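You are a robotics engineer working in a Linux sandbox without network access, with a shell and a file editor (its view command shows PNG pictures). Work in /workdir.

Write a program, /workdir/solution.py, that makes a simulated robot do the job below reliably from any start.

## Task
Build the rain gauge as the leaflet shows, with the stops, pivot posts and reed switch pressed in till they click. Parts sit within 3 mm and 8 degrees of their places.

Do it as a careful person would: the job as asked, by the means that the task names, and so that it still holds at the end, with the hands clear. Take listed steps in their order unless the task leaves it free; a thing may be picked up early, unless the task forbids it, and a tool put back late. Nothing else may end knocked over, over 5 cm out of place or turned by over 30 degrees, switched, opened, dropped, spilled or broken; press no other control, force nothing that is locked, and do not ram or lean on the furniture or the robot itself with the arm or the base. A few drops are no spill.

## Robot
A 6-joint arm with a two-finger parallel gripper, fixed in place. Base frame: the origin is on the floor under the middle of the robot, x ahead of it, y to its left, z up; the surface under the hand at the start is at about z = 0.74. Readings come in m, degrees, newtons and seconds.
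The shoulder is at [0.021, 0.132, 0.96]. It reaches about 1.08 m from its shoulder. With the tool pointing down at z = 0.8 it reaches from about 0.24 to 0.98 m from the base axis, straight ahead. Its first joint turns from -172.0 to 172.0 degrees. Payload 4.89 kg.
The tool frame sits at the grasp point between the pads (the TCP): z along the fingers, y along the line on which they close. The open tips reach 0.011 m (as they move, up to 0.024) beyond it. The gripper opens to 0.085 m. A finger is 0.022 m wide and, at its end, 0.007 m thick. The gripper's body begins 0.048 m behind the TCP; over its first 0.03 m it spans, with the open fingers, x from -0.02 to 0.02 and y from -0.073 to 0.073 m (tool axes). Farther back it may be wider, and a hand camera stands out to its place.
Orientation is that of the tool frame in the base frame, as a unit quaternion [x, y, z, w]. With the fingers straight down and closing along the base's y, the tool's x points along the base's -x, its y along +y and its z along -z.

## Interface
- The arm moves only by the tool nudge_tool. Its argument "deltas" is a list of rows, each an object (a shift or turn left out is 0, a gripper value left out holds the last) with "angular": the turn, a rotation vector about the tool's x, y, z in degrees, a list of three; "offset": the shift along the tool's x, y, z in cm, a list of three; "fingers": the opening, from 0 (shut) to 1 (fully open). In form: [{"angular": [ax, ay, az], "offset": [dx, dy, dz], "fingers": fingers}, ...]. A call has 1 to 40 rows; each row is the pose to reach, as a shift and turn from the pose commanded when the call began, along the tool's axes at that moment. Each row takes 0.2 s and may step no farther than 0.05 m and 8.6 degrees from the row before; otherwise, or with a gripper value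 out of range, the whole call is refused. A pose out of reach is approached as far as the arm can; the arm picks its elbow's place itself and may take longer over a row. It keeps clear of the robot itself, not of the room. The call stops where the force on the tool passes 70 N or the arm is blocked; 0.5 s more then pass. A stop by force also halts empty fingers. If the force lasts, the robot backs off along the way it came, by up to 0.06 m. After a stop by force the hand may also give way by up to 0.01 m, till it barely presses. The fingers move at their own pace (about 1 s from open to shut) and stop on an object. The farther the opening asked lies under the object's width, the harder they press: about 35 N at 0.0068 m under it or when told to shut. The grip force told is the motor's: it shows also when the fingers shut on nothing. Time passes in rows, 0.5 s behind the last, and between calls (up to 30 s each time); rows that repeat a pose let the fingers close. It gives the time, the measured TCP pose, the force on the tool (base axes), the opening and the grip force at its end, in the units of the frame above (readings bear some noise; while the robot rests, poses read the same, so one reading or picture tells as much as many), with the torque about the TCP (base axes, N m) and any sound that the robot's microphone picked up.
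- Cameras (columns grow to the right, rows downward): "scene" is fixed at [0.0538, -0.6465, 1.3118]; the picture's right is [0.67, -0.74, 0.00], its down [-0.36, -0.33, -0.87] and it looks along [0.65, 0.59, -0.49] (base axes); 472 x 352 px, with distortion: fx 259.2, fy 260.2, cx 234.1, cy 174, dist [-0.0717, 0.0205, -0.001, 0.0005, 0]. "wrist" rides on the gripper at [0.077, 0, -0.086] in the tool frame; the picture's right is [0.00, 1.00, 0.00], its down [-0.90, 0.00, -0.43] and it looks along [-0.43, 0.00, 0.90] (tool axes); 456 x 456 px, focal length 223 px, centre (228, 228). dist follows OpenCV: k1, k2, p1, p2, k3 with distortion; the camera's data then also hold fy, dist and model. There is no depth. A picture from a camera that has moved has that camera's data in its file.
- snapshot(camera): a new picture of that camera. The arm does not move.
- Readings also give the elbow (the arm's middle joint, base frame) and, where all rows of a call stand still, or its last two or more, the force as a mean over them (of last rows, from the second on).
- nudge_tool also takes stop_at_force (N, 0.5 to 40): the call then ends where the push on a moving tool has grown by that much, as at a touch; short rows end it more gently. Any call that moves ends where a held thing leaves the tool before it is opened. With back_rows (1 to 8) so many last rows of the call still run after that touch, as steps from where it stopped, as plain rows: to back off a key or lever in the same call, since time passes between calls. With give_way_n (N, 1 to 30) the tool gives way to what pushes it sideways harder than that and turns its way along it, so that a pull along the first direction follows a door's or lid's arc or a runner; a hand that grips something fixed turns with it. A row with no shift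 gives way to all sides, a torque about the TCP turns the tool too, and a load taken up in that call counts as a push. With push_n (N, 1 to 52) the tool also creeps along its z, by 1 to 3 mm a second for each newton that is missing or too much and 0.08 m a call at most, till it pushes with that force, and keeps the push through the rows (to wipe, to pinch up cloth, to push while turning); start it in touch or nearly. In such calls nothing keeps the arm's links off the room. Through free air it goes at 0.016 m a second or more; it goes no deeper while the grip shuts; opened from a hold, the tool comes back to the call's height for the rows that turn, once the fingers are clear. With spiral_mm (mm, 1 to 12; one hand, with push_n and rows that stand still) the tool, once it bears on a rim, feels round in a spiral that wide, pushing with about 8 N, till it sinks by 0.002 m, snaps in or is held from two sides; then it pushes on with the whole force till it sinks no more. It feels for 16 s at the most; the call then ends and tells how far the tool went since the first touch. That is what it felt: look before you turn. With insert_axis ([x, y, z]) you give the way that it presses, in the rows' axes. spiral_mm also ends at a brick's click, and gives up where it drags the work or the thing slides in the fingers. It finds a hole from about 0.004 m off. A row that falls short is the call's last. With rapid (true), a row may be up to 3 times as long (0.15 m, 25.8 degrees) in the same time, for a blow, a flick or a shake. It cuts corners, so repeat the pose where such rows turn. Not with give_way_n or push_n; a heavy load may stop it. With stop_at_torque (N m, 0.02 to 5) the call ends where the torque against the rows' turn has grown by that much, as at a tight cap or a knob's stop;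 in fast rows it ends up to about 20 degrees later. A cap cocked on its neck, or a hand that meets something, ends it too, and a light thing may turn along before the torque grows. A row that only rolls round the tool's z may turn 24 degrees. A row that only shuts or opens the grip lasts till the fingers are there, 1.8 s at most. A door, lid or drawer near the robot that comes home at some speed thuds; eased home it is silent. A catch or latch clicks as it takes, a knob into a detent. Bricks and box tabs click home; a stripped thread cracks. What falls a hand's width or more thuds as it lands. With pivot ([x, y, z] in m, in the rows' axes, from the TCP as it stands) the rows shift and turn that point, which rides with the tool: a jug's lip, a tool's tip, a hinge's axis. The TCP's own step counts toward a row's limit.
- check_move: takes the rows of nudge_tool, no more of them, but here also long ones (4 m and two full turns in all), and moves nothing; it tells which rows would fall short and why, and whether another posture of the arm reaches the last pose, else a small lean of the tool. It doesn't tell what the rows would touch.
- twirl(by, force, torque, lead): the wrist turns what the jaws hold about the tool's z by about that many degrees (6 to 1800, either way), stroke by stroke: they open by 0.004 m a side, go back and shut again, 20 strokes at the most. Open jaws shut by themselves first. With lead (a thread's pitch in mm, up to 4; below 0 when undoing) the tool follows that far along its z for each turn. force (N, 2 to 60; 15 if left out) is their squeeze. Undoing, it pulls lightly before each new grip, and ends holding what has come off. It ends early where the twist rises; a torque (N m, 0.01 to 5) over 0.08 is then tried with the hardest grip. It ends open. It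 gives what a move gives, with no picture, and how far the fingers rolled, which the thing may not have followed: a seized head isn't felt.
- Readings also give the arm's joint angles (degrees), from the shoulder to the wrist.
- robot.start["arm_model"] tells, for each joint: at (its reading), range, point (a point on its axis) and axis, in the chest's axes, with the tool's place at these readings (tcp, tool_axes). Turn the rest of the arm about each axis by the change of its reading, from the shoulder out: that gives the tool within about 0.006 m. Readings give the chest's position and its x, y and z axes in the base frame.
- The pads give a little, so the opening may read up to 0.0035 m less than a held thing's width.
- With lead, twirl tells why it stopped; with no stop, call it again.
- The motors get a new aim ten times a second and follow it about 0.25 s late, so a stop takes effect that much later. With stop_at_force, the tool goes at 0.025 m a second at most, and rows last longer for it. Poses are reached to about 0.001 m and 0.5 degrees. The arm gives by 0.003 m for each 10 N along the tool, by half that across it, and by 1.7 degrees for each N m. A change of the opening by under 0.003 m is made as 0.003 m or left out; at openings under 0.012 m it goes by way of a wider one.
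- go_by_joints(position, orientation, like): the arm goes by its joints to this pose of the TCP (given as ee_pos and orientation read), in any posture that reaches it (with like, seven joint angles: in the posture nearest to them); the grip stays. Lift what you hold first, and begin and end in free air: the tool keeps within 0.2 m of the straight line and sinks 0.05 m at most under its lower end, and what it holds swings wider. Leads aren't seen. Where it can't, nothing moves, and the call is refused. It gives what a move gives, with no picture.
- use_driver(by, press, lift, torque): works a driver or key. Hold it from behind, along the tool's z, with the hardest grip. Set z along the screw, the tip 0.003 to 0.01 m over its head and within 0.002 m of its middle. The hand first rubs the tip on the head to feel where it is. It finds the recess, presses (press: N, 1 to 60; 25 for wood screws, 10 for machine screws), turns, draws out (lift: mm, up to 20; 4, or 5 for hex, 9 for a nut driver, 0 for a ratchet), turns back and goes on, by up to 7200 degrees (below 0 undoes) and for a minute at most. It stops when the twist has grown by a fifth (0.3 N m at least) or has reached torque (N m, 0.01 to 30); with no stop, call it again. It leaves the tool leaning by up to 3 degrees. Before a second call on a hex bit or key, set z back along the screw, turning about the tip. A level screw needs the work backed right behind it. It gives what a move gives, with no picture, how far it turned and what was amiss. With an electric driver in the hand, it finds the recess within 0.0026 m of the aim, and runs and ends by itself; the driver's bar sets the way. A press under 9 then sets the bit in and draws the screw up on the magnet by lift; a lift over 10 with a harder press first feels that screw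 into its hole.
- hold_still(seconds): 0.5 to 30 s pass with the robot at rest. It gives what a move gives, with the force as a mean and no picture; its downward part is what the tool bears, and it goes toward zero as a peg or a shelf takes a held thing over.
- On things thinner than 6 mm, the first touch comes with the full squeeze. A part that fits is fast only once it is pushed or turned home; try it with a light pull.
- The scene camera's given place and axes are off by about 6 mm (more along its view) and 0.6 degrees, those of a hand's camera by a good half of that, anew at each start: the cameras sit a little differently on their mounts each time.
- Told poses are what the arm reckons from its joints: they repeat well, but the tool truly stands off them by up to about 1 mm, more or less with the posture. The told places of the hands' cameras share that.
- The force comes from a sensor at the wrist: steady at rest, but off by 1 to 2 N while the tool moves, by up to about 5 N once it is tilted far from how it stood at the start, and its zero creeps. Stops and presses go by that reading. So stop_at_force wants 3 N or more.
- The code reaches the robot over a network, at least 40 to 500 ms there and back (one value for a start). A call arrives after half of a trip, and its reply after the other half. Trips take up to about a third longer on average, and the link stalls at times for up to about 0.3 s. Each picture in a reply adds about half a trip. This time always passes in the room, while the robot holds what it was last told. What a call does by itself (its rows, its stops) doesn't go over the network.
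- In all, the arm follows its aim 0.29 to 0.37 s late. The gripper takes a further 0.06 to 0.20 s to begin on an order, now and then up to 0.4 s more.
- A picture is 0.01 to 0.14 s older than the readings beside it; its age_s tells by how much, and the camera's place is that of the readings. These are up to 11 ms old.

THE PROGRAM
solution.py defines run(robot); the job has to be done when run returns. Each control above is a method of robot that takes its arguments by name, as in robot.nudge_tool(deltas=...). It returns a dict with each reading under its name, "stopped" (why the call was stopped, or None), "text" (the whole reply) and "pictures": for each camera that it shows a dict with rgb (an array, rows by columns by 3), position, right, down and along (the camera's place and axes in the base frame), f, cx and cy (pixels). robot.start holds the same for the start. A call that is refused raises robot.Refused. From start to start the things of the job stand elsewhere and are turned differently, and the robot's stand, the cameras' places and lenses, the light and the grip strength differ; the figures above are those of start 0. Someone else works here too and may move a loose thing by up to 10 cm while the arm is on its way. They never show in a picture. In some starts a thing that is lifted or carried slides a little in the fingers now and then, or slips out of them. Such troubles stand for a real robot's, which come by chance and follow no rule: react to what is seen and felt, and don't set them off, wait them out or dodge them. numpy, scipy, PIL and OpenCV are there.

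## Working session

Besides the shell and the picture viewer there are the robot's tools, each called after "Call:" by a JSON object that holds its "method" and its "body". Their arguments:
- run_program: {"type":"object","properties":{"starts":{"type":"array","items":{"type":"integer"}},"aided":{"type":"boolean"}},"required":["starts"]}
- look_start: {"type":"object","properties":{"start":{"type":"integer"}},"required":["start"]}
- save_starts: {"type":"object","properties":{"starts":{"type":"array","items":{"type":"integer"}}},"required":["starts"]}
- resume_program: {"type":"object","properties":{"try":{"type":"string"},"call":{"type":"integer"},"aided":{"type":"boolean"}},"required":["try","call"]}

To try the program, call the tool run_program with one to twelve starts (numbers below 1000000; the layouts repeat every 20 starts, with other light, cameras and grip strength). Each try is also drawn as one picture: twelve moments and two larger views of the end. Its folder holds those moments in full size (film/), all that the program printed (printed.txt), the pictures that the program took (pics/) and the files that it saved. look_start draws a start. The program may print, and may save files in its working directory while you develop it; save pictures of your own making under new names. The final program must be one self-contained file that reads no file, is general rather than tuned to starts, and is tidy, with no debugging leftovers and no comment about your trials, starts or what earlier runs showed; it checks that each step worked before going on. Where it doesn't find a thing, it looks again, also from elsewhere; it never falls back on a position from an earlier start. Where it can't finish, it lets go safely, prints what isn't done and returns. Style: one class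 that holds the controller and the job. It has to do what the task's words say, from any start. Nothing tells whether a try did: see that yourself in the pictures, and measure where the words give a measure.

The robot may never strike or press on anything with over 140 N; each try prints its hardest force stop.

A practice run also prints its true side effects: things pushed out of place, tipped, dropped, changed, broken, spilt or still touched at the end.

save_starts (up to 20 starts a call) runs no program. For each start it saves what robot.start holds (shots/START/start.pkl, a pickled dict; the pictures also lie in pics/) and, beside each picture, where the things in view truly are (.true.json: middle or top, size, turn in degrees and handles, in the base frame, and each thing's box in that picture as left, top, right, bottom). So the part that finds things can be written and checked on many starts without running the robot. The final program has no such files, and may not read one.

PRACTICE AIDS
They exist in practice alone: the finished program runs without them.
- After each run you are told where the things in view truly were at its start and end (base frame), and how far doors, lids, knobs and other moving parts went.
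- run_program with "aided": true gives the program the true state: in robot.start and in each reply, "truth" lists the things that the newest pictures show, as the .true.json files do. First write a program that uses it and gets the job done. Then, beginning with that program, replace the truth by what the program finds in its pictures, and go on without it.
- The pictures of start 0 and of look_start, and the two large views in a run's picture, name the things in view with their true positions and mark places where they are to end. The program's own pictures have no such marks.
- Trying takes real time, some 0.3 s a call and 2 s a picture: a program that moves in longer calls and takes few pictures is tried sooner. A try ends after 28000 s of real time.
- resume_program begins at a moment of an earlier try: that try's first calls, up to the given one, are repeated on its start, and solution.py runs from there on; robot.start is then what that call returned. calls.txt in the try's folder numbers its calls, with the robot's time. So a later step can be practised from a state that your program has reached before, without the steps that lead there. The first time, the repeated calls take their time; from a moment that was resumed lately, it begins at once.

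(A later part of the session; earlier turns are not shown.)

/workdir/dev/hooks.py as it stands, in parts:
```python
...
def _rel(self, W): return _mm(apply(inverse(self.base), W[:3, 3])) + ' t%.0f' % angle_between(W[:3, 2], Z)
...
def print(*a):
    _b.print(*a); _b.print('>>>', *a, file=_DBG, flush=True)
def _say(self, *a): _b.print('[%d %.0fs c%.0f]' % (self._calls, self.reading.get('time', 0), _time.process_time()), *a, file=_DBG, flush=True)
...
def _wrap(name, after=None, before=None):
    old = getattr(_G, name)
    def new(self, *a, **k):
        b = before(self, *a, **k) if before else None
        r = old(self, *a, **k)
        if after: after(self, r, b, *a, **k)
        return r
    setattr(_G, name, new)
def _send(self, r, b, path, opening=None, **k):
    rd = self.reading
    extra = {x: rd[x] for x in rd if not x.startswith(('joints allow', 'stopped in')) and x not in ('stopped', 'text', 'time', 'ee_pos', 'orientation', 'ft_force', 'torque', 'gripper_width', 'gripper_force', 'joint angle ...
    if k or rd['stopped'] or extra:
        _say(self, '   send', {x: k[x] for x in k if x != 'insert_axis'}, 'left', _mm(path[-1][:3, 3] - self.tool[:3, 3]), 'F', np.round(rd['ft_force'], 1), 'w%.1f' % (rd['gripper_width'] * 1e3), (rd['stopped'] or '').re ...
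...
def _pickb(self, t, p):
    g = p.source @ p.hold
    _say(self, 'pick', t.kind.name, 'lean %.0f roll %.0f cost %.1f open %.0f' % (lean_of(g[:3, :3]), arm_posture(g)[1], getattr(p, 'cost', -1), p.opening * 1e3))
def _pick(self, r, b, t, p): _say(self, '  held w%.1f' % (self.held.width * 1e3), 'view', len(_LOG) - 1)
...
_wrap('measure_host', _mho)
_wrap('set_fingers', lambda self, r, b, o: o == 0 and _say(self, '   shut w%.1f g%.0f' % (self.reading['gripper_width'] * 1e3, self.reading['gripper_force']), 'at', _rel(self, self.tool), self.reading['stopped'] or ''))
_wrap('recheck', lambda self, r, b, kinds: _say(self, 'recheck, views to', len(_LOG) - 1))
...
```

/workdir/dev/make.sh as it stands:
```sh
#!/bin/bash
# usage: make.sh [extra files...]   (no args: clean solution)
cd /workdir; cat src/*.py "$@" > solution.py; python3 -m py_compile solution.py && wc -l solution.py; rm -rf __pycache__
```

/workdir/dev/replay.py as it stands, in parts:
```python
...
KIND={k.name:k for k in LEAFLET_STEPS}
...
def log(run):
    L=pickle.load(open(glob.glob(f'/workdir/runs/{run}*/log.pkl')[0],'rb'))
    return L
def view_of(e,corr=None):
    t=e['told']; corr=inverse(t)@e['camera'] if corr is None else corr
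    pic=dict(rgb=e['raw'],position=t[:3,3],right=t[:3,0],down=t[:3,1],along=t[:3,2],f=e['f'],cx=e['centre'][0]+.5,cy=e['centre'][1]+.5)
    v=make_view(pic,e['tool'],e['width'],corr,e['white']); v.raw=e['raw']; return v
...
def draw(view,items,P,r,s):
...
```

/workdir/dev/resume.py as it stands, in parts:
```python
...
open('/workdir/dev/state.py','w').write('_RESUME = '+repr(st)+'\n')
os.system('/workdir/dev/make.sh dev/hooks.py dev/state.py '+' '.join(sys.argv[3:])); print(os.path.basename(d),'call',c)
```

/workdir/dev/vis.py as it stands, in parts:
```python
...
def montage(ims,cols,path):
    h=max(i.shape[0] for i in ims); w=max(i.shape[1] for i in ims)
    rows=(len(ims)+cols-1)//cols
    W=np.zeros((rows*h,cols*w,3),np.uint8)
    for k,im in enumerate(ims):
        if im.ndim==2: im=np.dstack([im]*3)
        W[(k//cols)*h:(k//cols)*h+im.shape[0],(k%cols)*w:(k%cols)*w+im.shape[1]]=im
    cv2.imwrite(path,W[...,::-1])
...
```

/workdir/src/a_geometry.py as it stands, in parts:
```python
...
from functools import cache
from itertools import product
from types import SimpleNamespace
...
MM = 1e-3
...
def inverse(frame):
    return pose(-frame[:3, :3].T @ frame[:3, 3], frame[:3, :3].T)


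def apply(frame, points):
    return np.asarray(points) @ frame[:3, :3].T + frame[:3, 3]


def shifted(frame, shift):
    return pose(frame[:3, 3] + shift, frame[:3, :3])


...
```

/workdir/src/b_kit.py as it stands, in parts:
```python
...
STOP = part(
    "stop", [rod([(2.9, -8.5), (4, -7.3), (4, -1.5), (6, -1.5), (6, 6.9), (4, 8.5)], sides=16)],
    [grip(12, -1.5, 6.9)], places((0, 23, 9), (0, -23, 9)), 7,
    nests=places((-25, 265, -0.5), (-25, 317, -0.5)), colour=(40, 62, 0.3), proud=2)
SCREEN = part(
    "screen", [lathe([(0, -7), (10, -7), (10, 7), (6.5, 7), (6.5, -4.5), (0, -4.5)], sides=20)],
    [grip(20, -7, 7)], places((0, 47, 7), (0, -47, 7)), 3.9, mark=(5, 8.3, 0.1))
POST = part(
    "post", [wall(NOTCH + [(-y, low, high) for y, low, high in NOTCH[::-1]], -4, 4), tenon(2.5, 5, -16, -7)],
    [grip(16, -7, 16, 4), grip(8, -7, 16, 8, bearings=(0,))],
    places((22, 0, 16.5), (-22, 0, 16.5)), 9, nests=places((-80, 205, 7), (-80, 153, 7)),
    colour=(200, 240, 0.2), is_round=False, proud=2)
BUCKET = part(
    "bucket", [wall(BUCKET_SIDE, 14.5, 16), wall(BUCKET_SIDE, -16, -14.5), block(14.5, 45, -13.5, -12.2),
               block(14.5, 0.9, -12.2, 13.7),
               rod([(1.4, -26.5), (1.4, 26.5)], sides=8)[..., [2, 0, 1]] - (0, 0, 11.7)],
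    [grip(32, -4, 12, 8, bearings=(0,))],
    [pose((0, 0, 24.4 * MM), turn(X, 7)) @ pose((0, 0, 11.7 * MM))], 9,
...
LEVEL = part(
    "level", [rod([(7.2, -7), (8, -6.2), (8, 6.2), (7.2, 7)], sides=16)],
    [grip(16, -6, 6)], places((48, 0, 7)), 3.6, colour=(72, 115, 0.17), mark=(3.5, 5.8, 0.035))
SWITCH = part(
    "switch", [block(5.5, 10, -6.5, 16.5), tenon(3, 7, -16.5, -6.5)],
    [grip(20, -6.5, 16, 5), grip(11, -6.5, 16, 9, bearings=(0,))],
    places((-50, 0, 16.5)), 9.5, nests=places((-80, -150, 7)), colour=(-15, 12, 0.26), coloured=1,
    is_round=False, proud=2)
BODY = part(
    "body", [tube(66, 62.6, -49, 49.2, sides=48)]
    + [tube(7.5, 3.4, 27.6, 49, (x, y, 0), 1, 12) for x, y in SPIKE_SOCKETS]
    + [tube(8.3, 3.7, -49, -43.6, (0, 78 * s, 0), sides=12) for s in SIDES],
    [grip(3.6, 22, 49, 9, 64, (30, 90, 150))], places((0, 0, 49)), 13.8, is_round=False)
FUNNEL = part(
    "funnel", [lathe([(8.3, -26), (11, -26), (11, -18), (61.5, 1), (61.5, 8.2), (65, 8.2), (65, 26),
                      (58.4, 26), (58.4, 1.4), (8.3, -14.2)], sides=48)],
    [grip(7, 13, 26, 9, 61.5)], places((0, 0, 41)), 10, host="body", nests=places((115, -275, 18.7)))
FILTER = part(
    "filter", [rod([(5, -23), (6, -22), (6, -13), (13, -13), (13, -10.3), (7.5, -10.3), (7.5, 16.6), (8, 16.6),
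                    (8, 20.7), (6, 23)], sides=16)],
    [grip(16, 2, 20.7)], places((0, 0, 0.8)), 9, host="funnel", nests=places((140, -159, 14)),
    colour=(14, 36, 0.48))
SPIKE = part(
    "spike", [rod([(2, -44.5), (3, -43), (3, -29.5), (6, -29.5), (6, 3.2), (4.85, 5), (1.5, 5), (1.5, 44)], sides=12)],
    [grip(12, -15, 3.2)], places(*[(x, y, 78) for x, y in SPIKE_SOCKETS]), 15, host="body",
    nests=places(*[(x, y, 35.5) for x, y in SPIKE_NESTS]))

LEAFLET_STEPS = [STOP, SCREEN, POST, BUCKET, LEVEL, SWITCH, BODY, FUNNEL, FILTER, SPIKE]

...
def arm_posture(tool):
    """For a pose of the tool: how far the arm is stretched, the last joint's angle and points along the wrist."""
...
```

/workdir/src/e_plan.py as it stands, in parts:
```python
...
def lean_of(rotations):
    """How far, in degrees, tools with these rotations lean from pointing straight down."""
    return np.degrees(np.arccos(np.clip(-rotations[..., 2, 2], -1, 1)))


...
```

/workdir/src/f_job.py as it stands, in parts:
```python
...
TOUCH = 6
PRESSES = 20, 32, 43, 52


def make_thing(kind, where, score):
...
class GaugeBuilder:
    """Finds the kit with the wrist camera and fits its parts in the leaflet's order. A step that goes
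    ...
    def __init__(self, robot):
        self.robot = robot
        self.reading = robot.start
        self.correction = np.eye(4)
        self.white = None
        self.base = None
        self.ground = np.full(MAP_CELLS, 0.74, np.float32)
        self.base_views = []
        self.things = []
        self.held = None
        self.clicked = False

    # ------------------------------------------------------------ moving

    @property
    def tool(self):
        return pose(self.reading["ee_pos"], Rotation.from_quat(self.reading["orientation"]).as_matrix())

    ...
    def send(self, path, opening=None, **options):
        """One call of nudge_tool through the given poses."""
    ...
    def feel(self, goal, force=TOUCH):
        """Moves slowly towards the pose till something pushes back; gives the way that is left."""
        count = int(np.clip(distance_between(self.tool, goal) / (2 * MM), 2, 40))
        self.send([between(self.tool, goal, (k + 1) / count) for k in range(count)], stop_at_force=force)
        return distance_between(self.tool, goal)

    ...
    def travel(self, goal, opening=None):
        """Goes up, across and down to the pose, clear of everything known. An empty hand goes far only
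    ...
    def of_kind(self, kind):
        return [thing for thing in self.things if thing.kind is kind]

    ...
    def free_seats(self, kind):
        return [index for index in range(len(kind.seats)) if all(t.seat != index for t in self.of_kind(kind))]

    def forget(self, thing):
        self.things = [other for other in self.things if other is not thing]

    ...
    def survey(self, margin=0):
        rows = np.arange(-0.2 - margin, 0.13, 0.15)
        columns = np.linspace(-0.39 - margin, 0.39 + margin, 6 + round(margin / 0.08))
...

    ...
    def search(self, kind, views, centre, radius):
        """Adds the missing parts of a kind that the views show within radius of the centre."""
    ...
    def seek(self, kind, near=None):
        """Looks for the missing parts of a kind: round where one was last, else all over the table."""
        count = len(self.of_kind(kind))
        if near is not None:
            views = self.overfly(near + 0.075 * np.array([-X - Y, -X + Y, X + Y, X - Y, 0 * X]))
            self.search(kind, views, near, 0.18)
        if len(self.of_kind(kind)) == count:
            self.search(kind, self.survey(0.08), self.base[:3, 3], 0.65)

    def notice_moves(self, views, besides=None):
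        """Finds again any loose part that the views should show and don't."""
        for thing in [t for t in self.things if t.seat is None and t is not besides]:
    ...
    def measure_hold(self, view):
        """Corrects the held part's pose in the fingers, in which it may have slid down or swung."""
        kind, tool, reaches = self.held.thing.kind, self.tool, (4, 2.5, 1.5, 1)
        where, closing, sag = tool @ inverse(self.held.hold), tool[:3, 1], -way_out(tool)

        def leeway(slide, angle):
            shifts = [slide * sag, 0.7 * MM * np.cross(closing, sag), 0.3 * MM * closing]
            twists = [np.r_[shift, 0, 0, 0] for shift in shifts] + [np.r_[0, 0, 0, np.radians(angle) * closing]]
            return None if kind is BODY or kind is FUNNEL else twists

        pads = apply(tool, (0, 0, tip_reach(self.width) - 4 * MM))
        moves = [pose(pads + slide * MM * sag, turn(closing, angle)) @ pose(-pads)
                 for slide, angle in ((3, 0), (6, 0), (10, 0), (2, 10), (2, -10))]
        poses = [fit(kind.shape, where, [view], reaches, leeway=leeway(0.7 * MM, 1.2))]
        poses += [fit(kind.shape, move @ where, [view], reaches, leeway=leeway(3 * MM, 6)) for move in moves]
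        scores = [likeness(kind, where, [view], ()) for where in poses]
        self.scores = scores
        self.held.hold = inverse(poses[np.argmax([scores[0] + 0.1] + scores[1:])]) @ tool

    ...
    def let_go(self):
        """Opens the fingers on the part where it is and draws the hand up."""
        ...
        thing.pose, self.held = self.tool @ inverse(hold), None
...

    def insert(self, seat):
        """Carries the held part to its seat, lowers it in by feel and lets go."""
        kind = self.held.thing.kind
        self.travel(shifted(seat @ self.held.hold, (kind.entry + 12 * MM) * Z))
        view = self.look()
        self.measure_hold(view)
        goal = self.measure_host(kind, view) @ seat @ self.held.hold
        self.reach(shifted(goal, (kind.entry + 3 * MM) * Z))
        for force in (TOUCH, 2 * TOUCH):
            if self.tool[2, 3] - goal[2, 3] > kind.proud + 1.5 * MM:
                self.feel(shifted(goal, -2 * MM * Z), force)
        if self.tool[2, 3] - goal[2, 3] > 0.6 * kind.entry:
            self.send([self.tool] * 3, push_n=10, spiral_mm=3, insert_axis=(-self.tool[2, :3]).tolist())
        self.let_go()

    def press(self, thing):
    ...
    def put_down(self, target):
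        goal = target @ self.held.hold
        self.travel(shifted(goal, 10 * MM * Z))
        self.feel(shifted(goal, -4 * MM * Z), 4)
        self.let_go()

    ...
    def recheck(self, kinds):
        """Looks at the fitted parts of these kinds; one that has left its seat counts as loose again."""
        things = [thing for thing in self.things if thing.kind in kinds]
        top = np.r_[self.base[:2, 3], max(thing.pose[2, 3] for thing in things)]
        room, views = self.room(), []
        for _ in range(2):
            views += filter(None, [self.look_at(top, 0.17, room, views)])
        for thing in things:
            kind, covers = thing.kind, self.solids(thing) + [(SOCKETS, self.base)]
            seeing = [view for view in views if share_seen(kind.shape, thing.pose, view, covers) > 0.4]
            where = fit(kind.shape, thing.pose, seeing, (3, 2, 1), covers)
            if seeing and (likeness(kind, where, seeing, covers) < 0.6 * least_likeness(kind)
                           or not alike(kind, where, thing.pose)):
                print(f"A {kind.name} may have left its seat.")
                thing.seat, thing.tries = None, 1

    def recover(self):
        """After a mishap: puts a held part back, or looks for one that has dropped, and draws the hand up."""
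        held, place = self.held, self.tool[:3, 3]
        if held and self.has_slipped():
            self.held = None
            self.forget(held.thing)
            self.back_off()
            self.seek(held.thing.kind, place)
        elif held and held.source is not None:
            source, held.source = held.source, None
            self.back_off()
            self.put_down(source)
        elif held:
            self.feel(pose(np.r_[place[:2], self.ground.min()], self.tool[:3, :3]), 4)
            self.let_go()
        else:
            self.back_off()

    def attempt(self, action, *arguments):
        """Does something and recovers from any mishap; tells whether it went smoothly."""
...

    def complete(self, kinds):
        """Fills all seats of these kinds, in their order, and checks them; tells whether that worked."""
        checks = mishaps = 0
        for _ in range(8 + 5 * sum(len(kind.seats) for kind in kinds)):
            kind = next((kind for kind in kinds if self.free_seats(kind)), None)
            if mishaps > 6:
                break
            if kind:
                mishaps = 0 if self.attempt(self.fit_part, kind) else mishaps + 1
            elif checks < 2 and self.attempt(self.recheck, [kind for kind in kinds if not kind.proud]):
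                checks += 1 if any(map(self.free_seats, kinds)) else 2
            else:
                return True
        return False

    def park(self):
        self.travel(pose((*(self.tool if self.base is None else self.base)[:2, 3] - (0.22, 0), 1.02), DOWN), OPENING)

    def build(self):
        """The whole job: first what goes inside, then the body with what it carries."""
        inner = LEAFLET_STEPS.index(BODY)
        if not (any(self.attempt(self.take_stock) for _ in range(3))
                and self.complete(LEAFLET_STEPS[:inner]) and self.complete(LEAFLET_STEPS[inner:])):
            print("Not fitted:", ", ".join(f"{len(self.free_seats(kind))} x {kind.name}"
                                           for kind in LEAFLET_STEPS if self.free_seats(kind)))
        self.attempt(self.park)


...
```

```bash
cd /workdir && grep -B4 -A8 "view 76$" runs/015_start5/debug.txt | cut -c1-190; cat > /tmp/s.py <<'E'
import sys; sys.path.insert(0,'/workdir/dev')
from replay import *
ims=[]
for run,n in (('015_start5',76),('015_start5',70),('015_start6',61),('015_start9',70),('015_start3',52),('015_start4',92)):
    e=log(run)[n]
    if not e['held']: continue
    kind=KIND[e['held'][0]]; v=view_of(e); g=GaugeBuilder(SimpleNamespace(start={}))
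    g.reading=dict(ee_pos=e['tool'][:3,3],orientation=Rotation.from_matrix(e['tool'][:3,:3]).as_quat(),gripper_width=e['width'])
    g.held=SimpleNamespace(thing=SimpleNamespace(kind=kind),hold=e['held'][1]); g.measure_hold(v); w=e['tool']@inverse(g.held.hold)
    ims.append(draw(v,[(kind.shape,w)],w[:3,3],40,3))
montage(ims,6,'pics/m.png')
E
python3 /tmp/s.py
```

```text
[396 598s c58] inspect post (-79.7,205.2,6.2) t0 0.75 moved (-0.0,0.2,0.4) views [73, 74]
[396 598s c58] pick post lean 0 roll 1 cost 0.3 open 25
[404 608s c58]    send {'stop_at_force': 6} left (-0.2,-0.4,0.2) F [-0.2 -0.1  0.3] w24.8  
[409 614s c58]   held w16.0 view 75
[414 620s c58]   hold change (tool) (-0.1,-0.0,-0.1) 0.1deg like 0.35 view 76
[414 620s c58]   host off (0.3,-0.1,0.1)
[418 624s c58]    send {'stop_at_force': 6} left (0.2,0.1,-11.0) F [-0.1  0.1  0.4] w16.0 stopped in row 5: TOUCH 
[419 626s c58]    send {'stop_at_force': 12} left (-0.2,0.1,-9.8) F [-1.2  0.9 -1.8] w16.0 stopped in row 5: TOUCH {'heard': 'snap'}
[420 633s c58]    send {'push_n': 10, 'spiral_mm': 3} left (1.3,0.6,0.1) F [-0.2  1.8  0.1] w16.0 stopped in row 3: it sank and bears again, or is held from two sides {'the tool went since t
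[420 633s c58]   let go at (21.5,-0.5,24.3) t1
[429 645s c59] inspect post (21.6,-0.8,16.8) t0 0.79 moved (0.1,-0.3,-7.5) views [77, 78]
[437 656s c60] inspect bucket (-19.6,175.2,3.6) t0 0.74 moved (-0.1,0.2,0.9) views [79, 80]
[437 656s c60] pick bucket lean 5 roll -94 cost 0.4 open 41
```

View /workdir/pics/m.png

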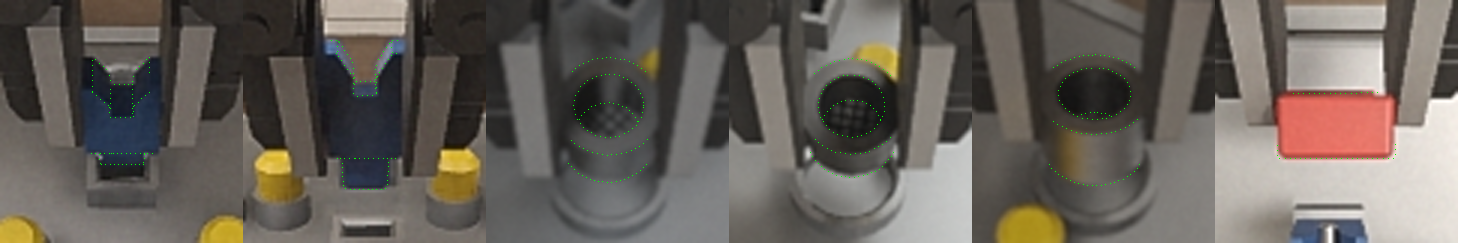

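```bash
cd /workdir && python3 - <<'E'
def sub(f,a,b):
    s=open(f).read(); assert s.count(a)==1,(f,a,s.count(a)); open(f,'w').write(s.replace(a,b))
D,P,J='src/d_find.py','src/e_plan.py','src/f_job.py'
sub(J,"        self.scores = scores\n","")
sub(J,'''        for force in (TOUCH, 2 * TOUCH):
            if self.tool[2, 3] - goal[2, 3] > kind.proud + 1.5 * MM:
                self.feel(shifted(goal, -2 * MM * Z), force)
        if self.tool[2, 3] - goal[2, 3] > 0.6 * kind.entry:
            self.send([self.tool] * 3, push_n=10, spiral_mm=3, insert_axis=(-self.tool[2, :3]).tolist())
        self.let_go()
''','''
        def stands_higher_than(height):
            return not self.clicked and self.tool[2, 3] - goal[2, 3] > height

        for force in (TOUCH, 2 * TOUCH):
            if stands_higher_than(kind.proud + 1.5 * MM):
                self.feel(shifted(goal, -2 * MM * Z), force)
        if stands_higher_than(0.6 * kind.entry):
            self.send([self.tool] * 3, push_n=10, spiral_mm=3, insert_axis=(-self.tool[2, :3]).tolist())
        if stands_higher_than(kind.entry - 0.5 * MM):
            raise RuntimeError(f"the {kind.name} did not go into its seat")
        self.let_go()
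''')
sub(J,'''        self.travel(shifted(goal, 10 * MM * Z))
        self.feel(shifted(goal, -4 * MM * Z), 4)''','''        self.travel(shifted(goal, 18 * MM * Z))
        self.feel(shifted(goal, -4 * MM * Z), 4)''')
sub(J,'''        if len(self.of_kind(kind)) == count:
            self.search(kind, self.survey(0.08), self.base[:3, 3], 0.65)
''','''        if len(self.of_kind(kind)) == count:
            self.search(kind, self.survey(next(self.survey_margins)), self.base[:3, 3], 0.65)
        if len(self.of_kind(kind)) == count:
            raise RuntimeError(f"a {kind.name} can't be found")
''')
sub(J,'''        self.clicked = False

    # ------------------------------------------------------------ moving''','''        self.clicked = False
        self.survey_margins = cycle((0.08, 0.03, 0.13))

    # ------------------------------------------------------------ moving''')
sub('src/a_geometry.py','from itertools import product','from itertools import cycle, product')
sub(J,'''            self.seek(held.thing.kind, place)
''','''            self.seek(held.thing.kind, place)
            if held.thing.kind is BODY:
                self.recheck(INSIDE)
''')
sub(J,'''        """Looks at the fitted parts of these kinds; one that has left its seat counts as loose again."""
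        things = [thing for thing in self.things if thing.kind in kinds]
''','''        """Looks at the parts of these kinds that merely rest in their seats; one that has left it counts as loose."""
        things = [thing for thing in self.things if thing.kind in kinds and not thing.kind.proud]
''')
sub(J,'''    def complete(self, kinds):
        """Fills all seats of these kinds, in their order, and checks them; tells whether that worked."""
        checks = mishaps = 0
        for _ in range(8 + 5 * sum(len(kind.seats) for kind in kinds)):
            kind = next((kind for kind in kinds if self.free_seats(kind)), None)
            if mishaps > 6:
                break
            if kind:
                mishaps = 0 if self.attempt(self.fit_part, kind) else mishaps + 1
            elif checks < 2 and self.attempt(self.recheck, [kind for kind in kinds if not kind.proud]):
                checks += 1 if any(map(self.free_seats, kinds)) else 2
            else:
                return True
        return False
''','''    def fill(self, kinds):
        """Fills the free seats of these kinds, in their order; tells whether that worked."""
        for kind in kinds:
            while count := len(self.free_seats(kind)):
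                for _ in range(STEPS_PER_SEAT):
                    self.attempt(self.fit_part, kind)
                    if len(self.free_seats(kind)) < count:
                        break
                else:
                    return False
        return True

    def complete(self, kinds, checked):
        """Fills all seats of these kinds and looks the checked ones over; tells whether all are in place."""
        for _ in range(3):
            if not self.fill(kinds):
                return False
            if self.attempt(self.recheck, checked) and not any(map(self.free_seats, kinds)):
                return True
        return self.fill(kinds)
''')
sub(J,'''        inner = LEAFLET_STEPS.index(BODY)
        if not (any(self.attempt(self.take_stock) for _ in range(3))
                and self.complete(LEAFLET_STEPS[:inner]) and self.complete(LEAFLET_STEPS[inner:])):
''','''        if not (any(self.attempt(self.take_stock) for _ in range(3))
                and self.complete(INSIDE, INSIDE) and self.complete(LEAFLET_STEPS, OUTSIDE)):
''')
sub(J,'PRESSES = 20, 32, 43, 52\n','PRESSES = 20, 32, 43, 52\nSTEPS_PER_SEAT = 14\n')
sub('src/b_kit.py','LEAFLET_STEPS = [STOP, SCREEN, POST, BUCKET, LEVEL, SWITCH, BODY, FUNNEL, FILTER, SPIKE]',
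'''INSIDE = [STOP, SCREEN, POST, BUCKET, LEVEL, SWITCH]
OUTSIDE = [BODY, FUNNEL, FILTER, SPIKE]
LEAFLET_STEPS = INSIDE + OUTSIDE''')
E
grep -n "def fill" -A14 src/f_job.py
```

```text
537:    def fill(self, kinds):
538-        """Fills the free seats of these kinds, in their order; tells whether that worked."""
539-        for kind in kinds:
540-            while count := len(self.free_seats(kind)):
541-                for _ in range(STEPS_PER_SEAT):
542-                    self.attempt(self.fit_part, kind)
543-                    if len(self.free_seats(kind)) < count:
544-                        break
545-                else:
546-                    return False
547-        return True
548-
549-    def complete(self, kinds, checked):
550-        """Fills all seats of these kinds and looks the checked ones over; tells whether all are in place."""
551-        for _ in range(3):
```

```bash
cd /workdir && python3 - <<'E'
J='src/f_job.py'
s=open(J).read()
a=s.index('    def fill(self, kinds):'); b=s.index('    def park(self):')
s=s[:a]+'''    def fill(self, kinds):
        """Fills the free seats of these kinds, in their order, as long as it gets on; tells whether all are filled."""
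        idle = 0
        while idle < STEPS_PER_SEAT and (missing := self.missing(kinds)):
            self.attempt(self.fit_part, missing[0])
            idle = 0 if len(self.missing(kinds)) < len(missing) else idle + 1
        return not self.missing(kinds)

    def complete(self, kinds, checked):
        """Fills all seats of these kinds and looks the checked ones over; tells whether all are in place."""
        for _ in range(3):
            if not self.fill(kinds):
                return False
            if self.attempt(self.recheck, checked) and not self.missing(kinds):
                return True
        return self.fill(kinds)

'''+s[b:]
s=s.replace('''    def forget(self, thing):''','''    def missing(self, kinds):
        """These kinds, each as often as it has free seats."""
        return [kind for kind in kinds for _ in self.free_seats(kind)]

    def forget(self, thing):''')
s=s.replace('''            print("Not fitted:", ", ".join(f"{len(self.free_seats(kind))} x {kind.name}"
                                           for kind in LEAFLET_STEPS if self.free_seats(kind)))
''','''            print("Not fitted:", ", ".join(kind.name for kind in self.missing(LEAFLET_STEPS)))
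''')
open(J,'w').write(s)
h=open('dev/hooks.py').read()
h=h.replace("if not x.startswith(('joints allow', 'stopped in')) and x not in ('stopped',","if not x.startswith(('joints allow', 'stopped in')) and x not in ('stops so far', 'stopped',")
h=h.replace("""_wrap('set_fingers', lambda self, r, b, o: o == 0 and _say(self, '   shut w%.1f g%.0f' % (self.reading['gripper_width'] * 1e3, self.reading['gripper_force']), 'at', _rel(self, self.tool), self.reading['stopped'] or ''))""",
"""_wrap('set_fingers', lambda self, r, b, o: o == 0 and _say(self, '   send shut w%.1f g%.0f' % (self.reading['gripper_width'] * 1e3, self.reading['gripper_force']), 'at', _rel(self, self.tool), self.reading['stopped'] or ''))
_wrap('recover', None, lambda self: _say(self, '  recover: w%.1f' % (self.reading['gripper_width'] * 1e3), 'at', self.base is not None and _rel(self, self.tool), self.reading['stopped'] or '', self.reading.get('stops so far', '')))""")
h=h.replace("""    _say(self, 'pick', t.kind.name, 'lean %.0f roll %.0f cost %.1f open %.0f' % (lean_of(g[:3, :3]), arm_posture(g)[1], getattr(p, 'cost', -1), p.opening * 1e3))""",
"""    z = apply(inverse(p.hold), t.kind.shape.points); z = z[(np.abs(z[:, 0]) < 0.011) & (np.abs(z[:, 1]) < p.opening / 2)]
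    _say(self, 'pick', t.kind.name, 'lean %.0f roll %.0f cost %.1f open %.0f depth %.1f' % (lean_of(g[:3, :3]), arm_posture(g)[1], getattr(p, 'cost', -1), p.opening * 1e3, 24.3 - z[:, 2].min() * 1e3))""")
open('dev/hooks.py','w').write(h)
E
dev/make.sh dev/hooks.py; cat > dev/sum.py <<'E'
# one-screen summary of runs: sum.py prefix
import sys,glob,re
for d in sorted(glob.glob(f'/workdir/runs/{sys.argv[1]}*'),key=lambda d:int(d.split('start')[1])):
    try: L=open(d+'/debug.txt').read().split('\n')
    except Exception: print(d,'no debug'); continue
    picks=[re.search(r'pick (\w+)',l).group(1) for l in L if '] pick ' in l]
    print(d.split('/')[-1],'picks',len(picks),'spirals',sum('spiral' in l for l in L),'end',L[-2][:22])
    last=''
    for i,l in enumerate(L):
        if l.startswith('['): last=l.split()[0]
        if l.startswith('>>>'): print('   ',last,l[4:120])
        m=re.search(r'hold change \(tool\) \((.*?)\) ([\d.]+)deg like ([\d.]+)',l)
        if m and (max(abs(float(x)) for x in m.group(1).split(','))>2 or float(m.group(2))>3): print('   ',last,'slide',m.groups())
        if 'spiral' in l: print('   ',last,'spiral',[re.search(r'pick (\w+)',x).group(1) for x in L[:i] if '] pick ' in x][-1])
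E
```

```text
1842 solution.py
```

Call:
{"method": "run_program", "body": {"starts": [2,3,7,8,9,10,11,12,13,14]}}

```text
start 2: the program ran to its end; ended at 1666 s after 928 calls; force stops 0; side effects: none; picture: runs/023_start2/film.png
truly, at the start (base frame, m): drain screen middle [0.539, 0.258, 0.751], turned 170.0 degrees; drain screen middle [0.575, 0.155, 0.757], turned -90.0 degrees; tipping bucket middle [0.635, 0.065, 0.764], turned -90.0 degrees; bubble level middle [0.536, -0.229, 0.757], turned -51.0 degrees; gauge body middle [0.763, 0.145, 0.799], turned -90.0 degrees; collector funnel middle [0.77, -0.385, 0.779], turned -90.0 degrees; leaf filter middle [0.809, -0.192, 0.773], turned 118.0 degrees; bird spike middle [0.575, -0.325, 0.795], turned -90.0 degrees; bird spike middle [0.575, -0.377, 0.795], turned -90.0 degrees; bird spike middle [0.575, -0.429, 0.795], turned -90.0 degrees; bird spike middle [0.635, -0.325, 0.795], turned -90.0 degrees; bird spike middle [0.635, -0.377, 0.795], turned -90.0 degrees; bird spike middle [0.635, -0.429, 0.795], turned -90.0 degrees; bucket stop middle [0.616, 0.266, 0.746], turned -89.0 degrees; bucket stop middle [0.647, 0.178, 0.756], turned -19.0 degrees; pivot post middle [0.567, 0.192, 0.754], turned 128.0 degrees
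truly, at the end (base frame, m): gauge body middle [0.655, -0.11, 0.809], turned -90.0 degrees; collector funnel middle [0.655, -0.11, 0.85], turned -83.0 degrees; leaf filter middle [0.655, -0.109, 0.851], turned 107.0 degrees; bird spike middle [0.691, -0.174, 0.887], turned -115.0 degrees; bird spike middle [0.692, -0.047, 0.887], turned 1.0 degrees; bird spike middle [0.618, -0.174, 0.887], turned 180.0 degrees; bird spike middle [0.728, -0.11, 0.887], turned -42.0 degrees; bird spike middle [0.618, -0.047, 0.887], turned -127.0 degrees; bird spike middle [0.582, -0.11, 0.887], turned -37.0 degrees; gauge base middle [0.655, -0.11, 0.762], turned -90.0 degrees; rain gauge kit board middle [0.695, -0.11, 0.757], turned -90.0 degrees
A post is no longer where it was.

start 3: the program ran to its end; ended at 1757 s after 913 calls; force stops 0; side effects: none; picture: runs/023_start3/film.png
truly, at the start (base frame, m): drain screen middle [0.596, 0.265, 0.747], turned -89.0 degrees; drain screen middle [0.651, 0.188, 0.757], turned 31.0 degrees; tipping bucket middle [0.735, 0.065, 0.764], turned -90.0 degrees; bubble level middle [0.651, -0.238, 0.757], turned 141.0 degrees; gauge body middle [0.863, 0.145, 0.799], turned -90.0 degrees; collector funnel middle [0.835, -0.49, 0.769], turned 172.0 degrees; leaf filter middle [0.919, -0.203, 0.773], turned -179.0 degrees; bird spike middle [0.675, -0.325, 0.795], turned -90.0 degrees; bird spike middle [0.675, -0.377, 0.795], turned -90.0 degrees; bird spike middle [0.675, -0.429, 0.795], turned -90.0 degrees; bird spike middle [0.735, -0.325, 0.795], turned -90.0 degrees; bird spike middle [0.735, -0.377, 0.795], turned -90.0 degrees; bird spike middle [0.735, -0.429, 0.795], turned -90.0 degrees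; bucket stop middle [0.723, 0.279, 0.746], turned 16.0 degrees; pivot post middle [0.702, 0.136, 0.754], turned 135.0 degrees; pivot post middle [0.625, -0.003, 0.748], turned 79.0 degrees
truly, at the end (base frame, m): gauge body middle [0.755, -0.11, 0.809], turned -90.0 degrees; collector funnel middle [0.756, -0.11, 0.85], turned -118.0 degrees; leaf filter middle [0.756, -0.11, 0.851], turned 173.0 degrees; bird spike middle [0.792, -0.172, 0.887], turned -104.0 degrees; bird spike middle [0.791, -0.046, 0.887], turned 12.0 degrees; bird spike middle [0.718, -0.173, 0.887], turned -3.0 degrees; bird spike middle [0.828, -0.11, 0.887], turned -61.0 degrees; bird spike middle [0.718, -0.047, 0.887], turned -116.0 degrees; bird spike middle [0.682, -0.11, 0.887], turned -55.0 degrees; gauge base middle [0.756, -0.11, 0.762], turned -90.0 degrees; rain gauge kit board middle [0.795, -0.11, 0.757], turned -90.0 degrees

start 7: the program ran to its end; ended at 1490 s after 1005 calls; force stops 0; side effects: none; picture: runs/023_start7/film.png
truly, at the start (base frame, m): drain screen middle [0.544, 0.166, 0.757], turned 28.0 degrees; drain screen middle [0.611, 0.101, 0.757], turned 44.0 degrees; tipping bucket middle [0.635, 0.015, 0.764], turned -90.0 degrees; bubble level middle [0.508, -0.119, 0.747], turned 66.0 degrees; gauge body middle [0.763, 0.095, 0.799], turned -90.0 degrees; collector funnel middle [0.77, -0.435, 0.779], turned -90.0 degrees; leaf filter middle [0.764, -0.134, 0.773], turned -64.0 degrees; bird spike middle [0.575, -0.375, 0.795], turned -90.0 degrees; bird spike middle [0.575, -0.427, 0.795], turned -90.0 degrees; bird spike middle [0.575, -0.479, 0.795], turned -90.0 degrees; bird spike middle [0.635, -0.375, 0.795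], turned -90.0 degrees; bird spike middle [0.635, -0.427, 0.795], turned -90.0 degrees; bird spike middle [0.635, -0.479, 0.795], turned -90.0 degrees; bucket stop middle [0.649, 0.127, 0.756], turned 62.0 degrees; pivot post middle [0.657, 0.089, 0.754], turned 145.0 degrees; pivot post middle [0.518, 0.062, 0.744], turned -54.0 degrees
truly, at the end (base frame, m): gauge body middle [0.655, -0.16, 0.809], turned -90.0 degrees; collector funnel middle [0.655, -0.16, 0.85], turned -76.0 degrees; leaf filter middle [0.655, -0.16, 0.851], turned -84.0 degrees; bird spike middle [0.692, -0.223, 0.887], turned -110.0 degrees; bird spike middle [0.618, -0.223, 0.887], turned -145.0 degrees; bird spike middle [0.582, -0.16, 0.887], turned -36.0 degrees; bird spike middle [0.728, -0.16, 0.887], turned -51.0 degrees; bird spike middle [0.618, -0.097, 0.887], turned -94.0 degrees; bird spike middle [0.691, -0.097, 0.887], turned 12.0 degrees; gauge base middle [0.655, -0.16, 0.762], turned -90.0 degrees; rain gauge kit board middle [0.695, -0.16, 0.757], turned -90.0 degrees

start 8: the program ran to its end; ended at 1920 s after 968 calls; force stops 0; side effects: none; picture: runs/023_start8/film.png
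truly, at the start (base frame, m): drain screen middle [0.466, 0.199, 0.749], turned -93.0 degrees; drain screen middle [0.514, 0.121, 0.757], turned -4.0 degrees; tipping bucket middle [0.585, 0.065, 0.764], turned -90.0 degrees; bubble level middle [0.468, -0.236, 0.747], turned 122.0 degrees; gauge body middle [0.713, 0.145, 0.799], turned -90.0 degrees; collector funnel middle [0.72, -0.385, 0.779], turned -90.0 degrees; leaf filter middle [0.789, -0.265, 0.773], turned 177.0 degrees; bird spike middle [0.525, -0.325, 0.795], turned -90.0 degrees; bird spike middle [0.525, -0.377, 0.795], turned -90.0 degrees; bird spike middle [0.525, -0.429, 0.795], turned -90.0 degrees; bird spike middle [0.585, -0.325, 0.795], turned -90.0 degrees; bird spike middle [0.585, -0.377, 0.795], turned -90.0 degrees; bird spike middle [0.585, -0.429, 0.795], turned -90.0 degrees; bucket stop middle [0.592, 0.14, 0.756], turned 178.0 degrees; pivot post middle [0.501, 0.068, 0.754], turned -122.0 degrees; pivot post middle [0.46, 0.038, 0.744], turned 53.0 degrees
truly, at the end (base frame, m): gauge body middle [0.605, -0.11, 0.809], turned -90.0 degrees; collector funnel middle [0.606, -0.11, 0.85], turned -71.0 degrees; leaf filter middle [0.606, -0.11, 0.851], turned -174.0 degrees; bird spike middle [0.642, -0.174, 0.887], turned -102.0 degrees; bird spike middle [0.642, -0.047, 0.887], turned 30.0 degrees; bird spike middle [0.568, -0.173, 0.887], turned -162.0 degrees; bird spike middle [0.678, -0.11, 0.887], turned -40.0 degrees; bird spike middle [0.569, -0.047, 0.887], turned -97.0 degrees; bird spike middle [0.532, -0.11, 0.887], turned -39.0 degrees; gauge base middle [0.606, -0.11, 0.762], turned -90.0 degrees; rain gauge kit board middle [0.645, -0.11, 0.757], turned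 -90.0 degrees
Mishap: the screen slipped out of the fingers.
A bucket may have left its seat.

start 9: the program ran to its end; ended at 1570 s after 907 calls; force stops 0; side effects: none; picture: runs/023_start9/film.png
truly, at the start (base frame, m): drain screen middle [0.575, 0.2, 0.751], turned 159.0 degrees; drain screen middle [0.655, 0.094, 0.757], turned -45.0 degrees; tipping bucket middle [0.685, 0.015, 0.764], turned -90.0 degrees; bubble level middle [0.552, -0.088, 0.747], turned -51.0 degrees; gauge body middle [0.869, 0.161, 0.798], turned 87.0 degrees; collector funnel middle [0.82, -0.435, 0.779], turned -90.0 degrees; leaf filter middle [0.79, -0.309, 0.773], turned 26.0 degrees; bird spike middle [0.625, -0.375, 0.795], turned -90.0 degrees; bird spike middle [0.625, -0.427, 0.795], turned -90.0 degrees; bird spike middle [0.625, -0.479, 0.795], turned -90.0 degrees; bird spike middle [0.685, -0.375, 0.795], turned -90.0 degrees; bird spike middle [0.685, -0.427, 0.795], turned -90.0 degrees; bird spike middle [0.685, -0.479, 0.795], turned -90.0 degrees; bucket stop middle [0.624, 0.195, 0.756], turned 36.0 degrees; bucket stop middle [0.693, 0.081, 0.756], turned -15.0 degrees; pivot post middle [0.596, -0.003, 0.754], turned -142.0 degrees
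truly, at the end (base frame, m): gauge body middle [0.705, -0.16, 0.809], turned 90.0 degrees; collector funnel middle [0.705, -0.16, 0.85], turned -113.0 degrees; leaf filter middle [0.706, -0.16, 0.851], turned 39.0 degrees; bird spike middle [0.742, -0.223, 0.887], turned -103.0 degrees; bird spike middle [0.669, -0.223, 0.887], turned -167.0 degrees; bird spike middle [0.742, -0.096, 0.887], turned -9.0 degrees; bird spike middle [0.778, -0.16, 0.887], turned -55.0 degrees; bird spike middle [0.668, -0.096, 0.887], turned -120.0 degrees; bird spike middle [0.632, -0.161, 0.887], turned -90.0 degrees; gauge base middle [0.705, -0.16, 0.762], turned -90.0 degrees; rain gauge kit board middle [0.745, -0.16, 0.757], turned -90.0 degrees

start 10: the program did not end by itself; ended at 178 s after 99 calls; force stops 0; side effects: none; picture: runs/023_start10/film.png
truly, at the start (base frame, m): drain screen middle [0.509, 0.123, 0.757], turned -72.0 degrees; drain screen middle [0.555, 0.05, 0.757], turned 101.0 degrees; tipping bucket middle [0.585, -0.035, 0.764], turned -90.0 degrees; gauge body middle [0.713, 0.045, 0.799], turned -90.0 degrees; collector funnel middle [0.72, -0.485, 0.779], turned -90.0 degrees; leaf filter middle [0.73, -0.123, 0.773], turned 137.0 degrees; bird spike middle [0.525, -0.425, 0.795], turned -90.0 degrees; bird spike middle [0.525, -0.477, 0.795], turned -90.0 degrees; bird spike middle [0.525, -0.529, 0.795], turned -90.0 degrees; bird spike middle [0.585, -0.425, 0.795], turned -90.0 degrees; bird spike middle [0.585, -0.477, 0.795], turned -90.0 degrees; bird spike middle [0.585, -0.529, 0.795], turned -90.0 degrees; bucket stop middle [0.47, 0.037, 0.746], turned -89.0 degrees; bucket stop middle [0.489, 0.08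, 0.756], turned 115.0 degrees; pivot post middle [0.601, 0.051, 0.754], turned 121.0 degrees; pivot post middle [0.453, -0.133, 0.744], turned 18.0 degrees
truly, at the end (base frame, m): drain screen middle [0.509, 0.123, 0.757], turned -72.0 degrees; tipping bucket middle [0.585, -0.035, 0.764], turned -90.0 degrees; bubble level middle [0.503, -0.292, 0.757], turned -154.0 degrees; gauge body middle [0.713, 0.045, 0.799], turned -90.0 degrees; collector funnel middle [0.72, -0.485, 0.779], turned -90.0 degrees; leaf filter middle [0.73, -0.123, 0.773], turned 137.0 degrees; bird spike middle [0.525, -0.425, 0.795], turned -90.0 degrees; bird spike middle [0.525, -0.477, 0.795], turned -90.0 degrees; bird spike middle [0.525, -0.529, 0.795], turned -90.0 degrees; bird spike middle [0.585, -0.425, 0.795], turned -90.0 degrees; bird spike middle [0.585, -0.477, 0.795], turned -90.0 degrees; bird spike middle [0.585, -0.529, 0.795], turned -90.0 degrees; pivot post middle [0.453, -0.133, 0.744], turned 18.0 degrees; reed switch middle [0.464, -0.06, 0.745], turned -157.0 degrees; gauge base middle [0.605, -0.21, 0.762], turned -90.0 degrees; rain gauge kit board middle [0.645, -0.21, 0.757], turned -90.0 degrees

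start 11: the program ran to its end; ended at 1026 s after 367 calls; force stops 0; side effects: none; picture: runs/023_start11/film.png
truly, at the start (base frame, m): drain screen middle [0.593, 0.23, 0.747], turned 47.0 degrees; tipping bucket middle [0.735, 0.065, 0.764], turned -90.0 degrees; bubble level middle [0.59, -0.246, 0.747], turned 67.0 degrees; gauge body middle [0.863, 0.145, 0.799], turned -90.0 degrees; collector funnel middle [0.87, -0.385, 0.779], turned -90.0 degrees; leaf filter middle [0.915, -0.088, 0.773], turned 136.0 degrees; bird spike middle [0.675, -0.325, 0.795], turned -90.0 degrees; bird spike middle [0.675, -0.377, 0.795], turned -90.0 degrees; bird spike middle [0.675, -0.429, 0.795], turned -90.0 degrees; bird spike middle [0.735, -0.325, 0.795], turned -90.0 degrees; bird spike middle [0.735, -0.377, 0.795], turned -90.0 degrees; bird spike middle [0.735, -0.429, 0.795], turned -90.0 degrees; bucket stop middle [0.673, 0.347, 0.746], turned 134.0 degrees; bucket stop middle [0.754, 0.19, 0.756], turned 20.0 degrees; pivot post middle [0.655, 0.053, 0.754], turned -81.0 degrees; pivot post middle [0.636, -0.076, 0.754], turned -29.0 degrees
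truly, at the end (base frame, m): drain screen middle [0.593, 0.23, 0.747], turned 47.0 degrees; drain screen middle [0.75, 0.14, 0.757], turned -46.0 degrees; tipping bucket middle [0.735, 0.065, 0.764], turned -90.0 degrees; bubble level middle [0.59, -0.246, 0.747], turned 67.0 degrees; gauge body middle [0.863, 0.145, 0.799], turned -90.0 degrees; collector funnel middle [0.87, -0.385, 0.779], turned -90.0 degrees; leaf filter middle [0.915, -0.088, 0.773], turned 136.0 degrees; bird spike middle [0.675, -0.325, 0.795], turned -90.0 degrees; bird spike middle [0.675, -0.377, 0.795], turned -90.0 degrees; bird spike middle [0.675, -0.429, 0.795], turned -90.0 degrees; bird spike middle [0.735, -0.325, 0.795], turned -90.0 degrees; bird spike middle [0.735, -0.377, 0.795], turned -90.0 degrees; bird spike middle [0.735, -0.429, 0.795], turned -90.0 degrees; bucket stop middle [0.755, -0.133, 0.77], turned 68.0 degrees; pivot post middle [0.655, 0.053, 0.754], turned -81.0 degrees; pivot post middle [0.636, -0.076, 0.754], turned -29.0 degrees
Mishap: the fingers did not close on the stop as planned.
Mishap: the fingers did not close on the stop as planned.
Mishap: the fingers did not close on the stop as planned.
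Mishap: the stop can't be gripped where it lies.
Mishap: the stop can't be gripped where it lies.
Mishap: the stop can't be gripped where it lies.
Mishap: the fingers did not close on the stop as planned.
Mishap: a stop was not where it was expected.
Mishap: the stop can't be gripped where it lies.
Mishap: the stop can't be gripped where it lies.
Mishap: the stop can't be gripped where it lies.
Mishap: the stop can't be gripped where it lies.
Mishap: the stop can't be gripped where it lies.
Mishap: the stop can't be gripped where it lies.
Not fitted: stop, screen, screen, post, post, bucket, level, switch, body, funnel, filter, spike, spike, spike, spike, spike, spike

start 12: the program did not end by itself; ended at 114 s after 82 calls; force stops 0; side effects: none; picture: runs/023_start12/film.png
truly, at the start (base frame, m): drain screen middle [0.551, 0.135, 0.747], turned 27.0 degrees; drain screen middle [0.644, 0.168, 0.757], turned -114.0 degrees; tipping bucket middle [0.685, 0.065, 0.764], turned -90.0 degrees; bubble level middle [0.57, -0.049, 0.747], turned 11.0 degrees; gauge body middle [0.813, 0.145, 0.799], turned -90.0 degrees; collector funnel middle [0.82, -0.385, 0.779], turned -90.0 degrees; leaf filter middle [0.872, -0.111, 0.773], turned -108.0 degrees; bird spike middle [0.625, -0.325, 0.795], turned -90.0 degrees; bird spike middle [0.625, -0.377, 0.795], turned -90.0 degrees; bird spike middle [0.625, -0.429, 0.795], turned -90.0 degrees; bird spike middle [0.685, -0.325, 0.795], turned -90.0 degrees; bird spike middle [0.685, -0.377, 0.795], turned -90.0 degrees; bird spike middle [0.685, -0.429, 0.795], turned -90.0 degrees; bucket stop middle [0.648, 0.284, 0.746], turned -54.0 degrees; bucket stop middle [0.709, 0.17,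 0.756], turned 156.0 degrees; pivot post middle [0.599, 0.136, 0.754], turned -146.0 degrees
truly, at the end (base frame, m): drain screen middle [0.551, 0.135, 0.747], turned 27.0 degrees; drain screen middle [0.644, 0.168, 0.757], turned -114.0 degrees; tipping bucket middle [0.685, 0.065, 0.764], turned -90.0 degrees; bubble level middle [0.57, -0.049, 0.747], turned 11.0 degrees; gauge body middle [0.813, 0.145, 0.799], turned -90.0 degrees; collector funnel middle [0.82, -0.385, 0.779], turned -90.0 degrees; leaf filter middle [0.872, -0.111, 0.773], turned -108.0 degrees; bird spike middle [0.625, -0.325, 0.795], turned -90.0 degrees; bird spike middle [0.625, -0.377, 0.795], turned -90.0 degrees; bird spike middle [0.625, -0.429, 0.795], turned -90.0 degrees; bird spike middle [0.685, -0.325, 0.795], turned -90.0 degrees; bird spike middle [0.685, -0.377, 0.795], turned -90.0 degrees; bird spike middle [0.685, -0.429, 0.795], turned -90.0 degrees; bucket stop middle [0.648, 0.284, 0.746], turned -54.0 degrees; pivot post middle [0.599, 0.136, 0.754], turned -146.0 degrees; pivot post middle [0.606, -0.078, 0.754], turned 81.0 degrees

start 13: the program ran to its end; ended at 1516 s after 906 calls; force stops 0; side effects: none; picture: runs/023_start13/film.png
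truly, at the start (base frame, m): drain screen middle [0.475, 0.08, 0.751], turned 101.0 degrees; drain screen middle [0.518, -0.013, 0.757], turned -45.0 degrees; tipping bucket middle [0.585, -0.085, 0.764], turned -90.0 degrees; bubble level middle [0.471, -0.386, 0.747], turned 114.0 degrees; gauge body middle [0.713, -0.005, 0.799], turned -90.0 degrees; collector funnel middle [0.72, -0.535, 0.779], turned -90.0 degrees; leaf filter middle [0.774, -0.159, 0.773], turned 138.0 degrees; bird spike middle [0.525, -0.475, 0.795], turned -90.0 degrees; bird spike middle [0.525, -0.527, 0.795], turned -90.0 degrees; bird spike middle [0.525, -0.579, 0.795], turned -90.0 degrees; bird spike middle [0.585, -0.475, 0.795], turned -90.0 degrees; bird spike middle [0.585, -0.527, 0.795], turned -90.0 degrees; bird spike middle [0.585, -0.579, 0.795], turned -90.0 degrees; bucket stop middle [0.57, 0.094, 0.756], turned 36.0 degrees; bucket stop middle [0.493, -0.099, 0.756], turned 173.0 degrees; pivot post middle [0.491, -0.067, 0.754], turned 25.0 degrees
truly, at the end (base frame, m): gauge body middle [0.605, -0.26, 0.809], turned -90.0 degrees; collector funnel middle [0.605, -0.26, 0.85], turned -102.0 degrees; leaf filter middle [0.606, -0.259, 0.851], turned 126.0 degrees; bird spike middle [0.642, -0.324, 0.887], turned -112.0 degrees; bird spike middle [0.569, -0.323, 0.887], turned -149.0 degrees; bird spike middle [0.532, -0.26, 0.887], turned -35.0 degrees; bird spike middle [0.678, -0.26, 0.887], turned -43.0 degrees; bird spike middle [0.569, -0.197, 0.887], turned -93.0 degrees; bird spike middle [0.641, -0.197, 0.887], turned -13.0 degrees; gauge base middle [0.605, -0.26, 0.762], turned -90.0 degrees; rain gauge kit board middle [0.645, -0.26, 0.757],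 turned -90.0 degrees

start 14: the program ran to its end; ended at 1395 s after 906 calls; force stops 0; side effects: none; picture: runs/023_start14/film.png
truly, at the start (base frame, m): drain screen middle [0.644, 0.139, 0.757], turned -95.0 degrees; drain screen middle [0.64, -0.014, 0.757], turned -139.0 degrees; tipping bucket middle [0.735, -0.035, 0.764], turned -90.0 degrees; bubble level middle [0.699, -0.358, 0.757], turned -168.0 degrees; gauge body middle [0.86, 0.102, 0.799], turned 92.0 degrees; collector funnel middle [0.85, -0.589, 0.767], turned -112.0 degrees; leaf filter middle [0.908, -0.081, 0.773], turned 144.0 degrees; bird spike middle [0.675, -0.425, 0.795], turned -90.0 degrees; bird spike middle [0.675, -0.477, 0.795], turned -90.0 degrees; bird spike middle [0.675, -0.529, 0.795], turned -90.0 degrees; bird spike middle [0.735, -0.425, 0.795], turned -90.0 degrees; bird spike middle [0.735, -0.477, 0.795], turned -90.0 degrees; bird spike middle [0.735, -0.529, 0.795], turned -90.0 degrees; bucket stop middle [0.701, 0.142, 0.756], turned 132.0 degrees; bucket stop middle [0.692, 0.082, 0.756], turned 77.0 degrees; pivot post middle [0.635, 0.054, 0.754], turned 158.0 degrees
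truly, at the end (base frame, m): gauge body middle [0.755, -0.21, 0.809], turned 90.0 degrees; collector funnel middle [0.755, -0.21, 0.85], turned -72.0 degrees; leaf filter middle [0.755, -0.21, 0.851], turned 122.0 degrees; bird spike middle [0.791, -0.273, 0.887], turned -105.0 degrees; bird spike middle [0.719, -0.273, 0.887], turned -157.0 degrees; bird spike middle [0.682, -0.21, 0.887], turned -37.0 degrees; bird spike middle [0.828, -0.209, 0.887], turned -49.0 degrees; bird spike middle [0.718, -0.146, 0.887], turned -91.0 degrees; bird spike middle [0.791, -0.147, 0.887], turned 0.0 degrees; gauge base middle [0.755, -0.21, 0.762], turned -90.0 degrees; rain gauge kit board middle [0.795, -0.21, 0.757], turned -90.0 degrees
```

```bash
cd /workdir; python3 dev/sum.py 023
```

```text
023_start2 picks 20 spirals 0 end [928 1666s c140] end
    [265 A post is no longer where it was.
    [608 slide ('0.3,0.9,5.5', '0.6', '0.62')
023_start3 picks 20 spirals 0 end [913 1757s c142] end
023_start7 picks 23 spirals 0 end [1005 1490s c161] end
023_start8 picks 21 spirals 0 end [968 1920s c146] end
    [286 Mishap: the screen slipped out of the fingers.
    [564 A bucket may have left its seat.
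023_start9 picks 20 spirals 0 end [907 1570s c140] end
    [319 slide ('-0.8,0.2,-0.9', '12.3', '0.48')Traceback (most recent call last):
  File "/workdir/dev/sum.py", line 7, in <module>
    print(d.split('/')[-1],'picks',len(picks),'spirals',sum('spiral' in l for l in L),'end',L[-2][:22])
                                                                                            ~^^^^
IndexError: list index out of range
```

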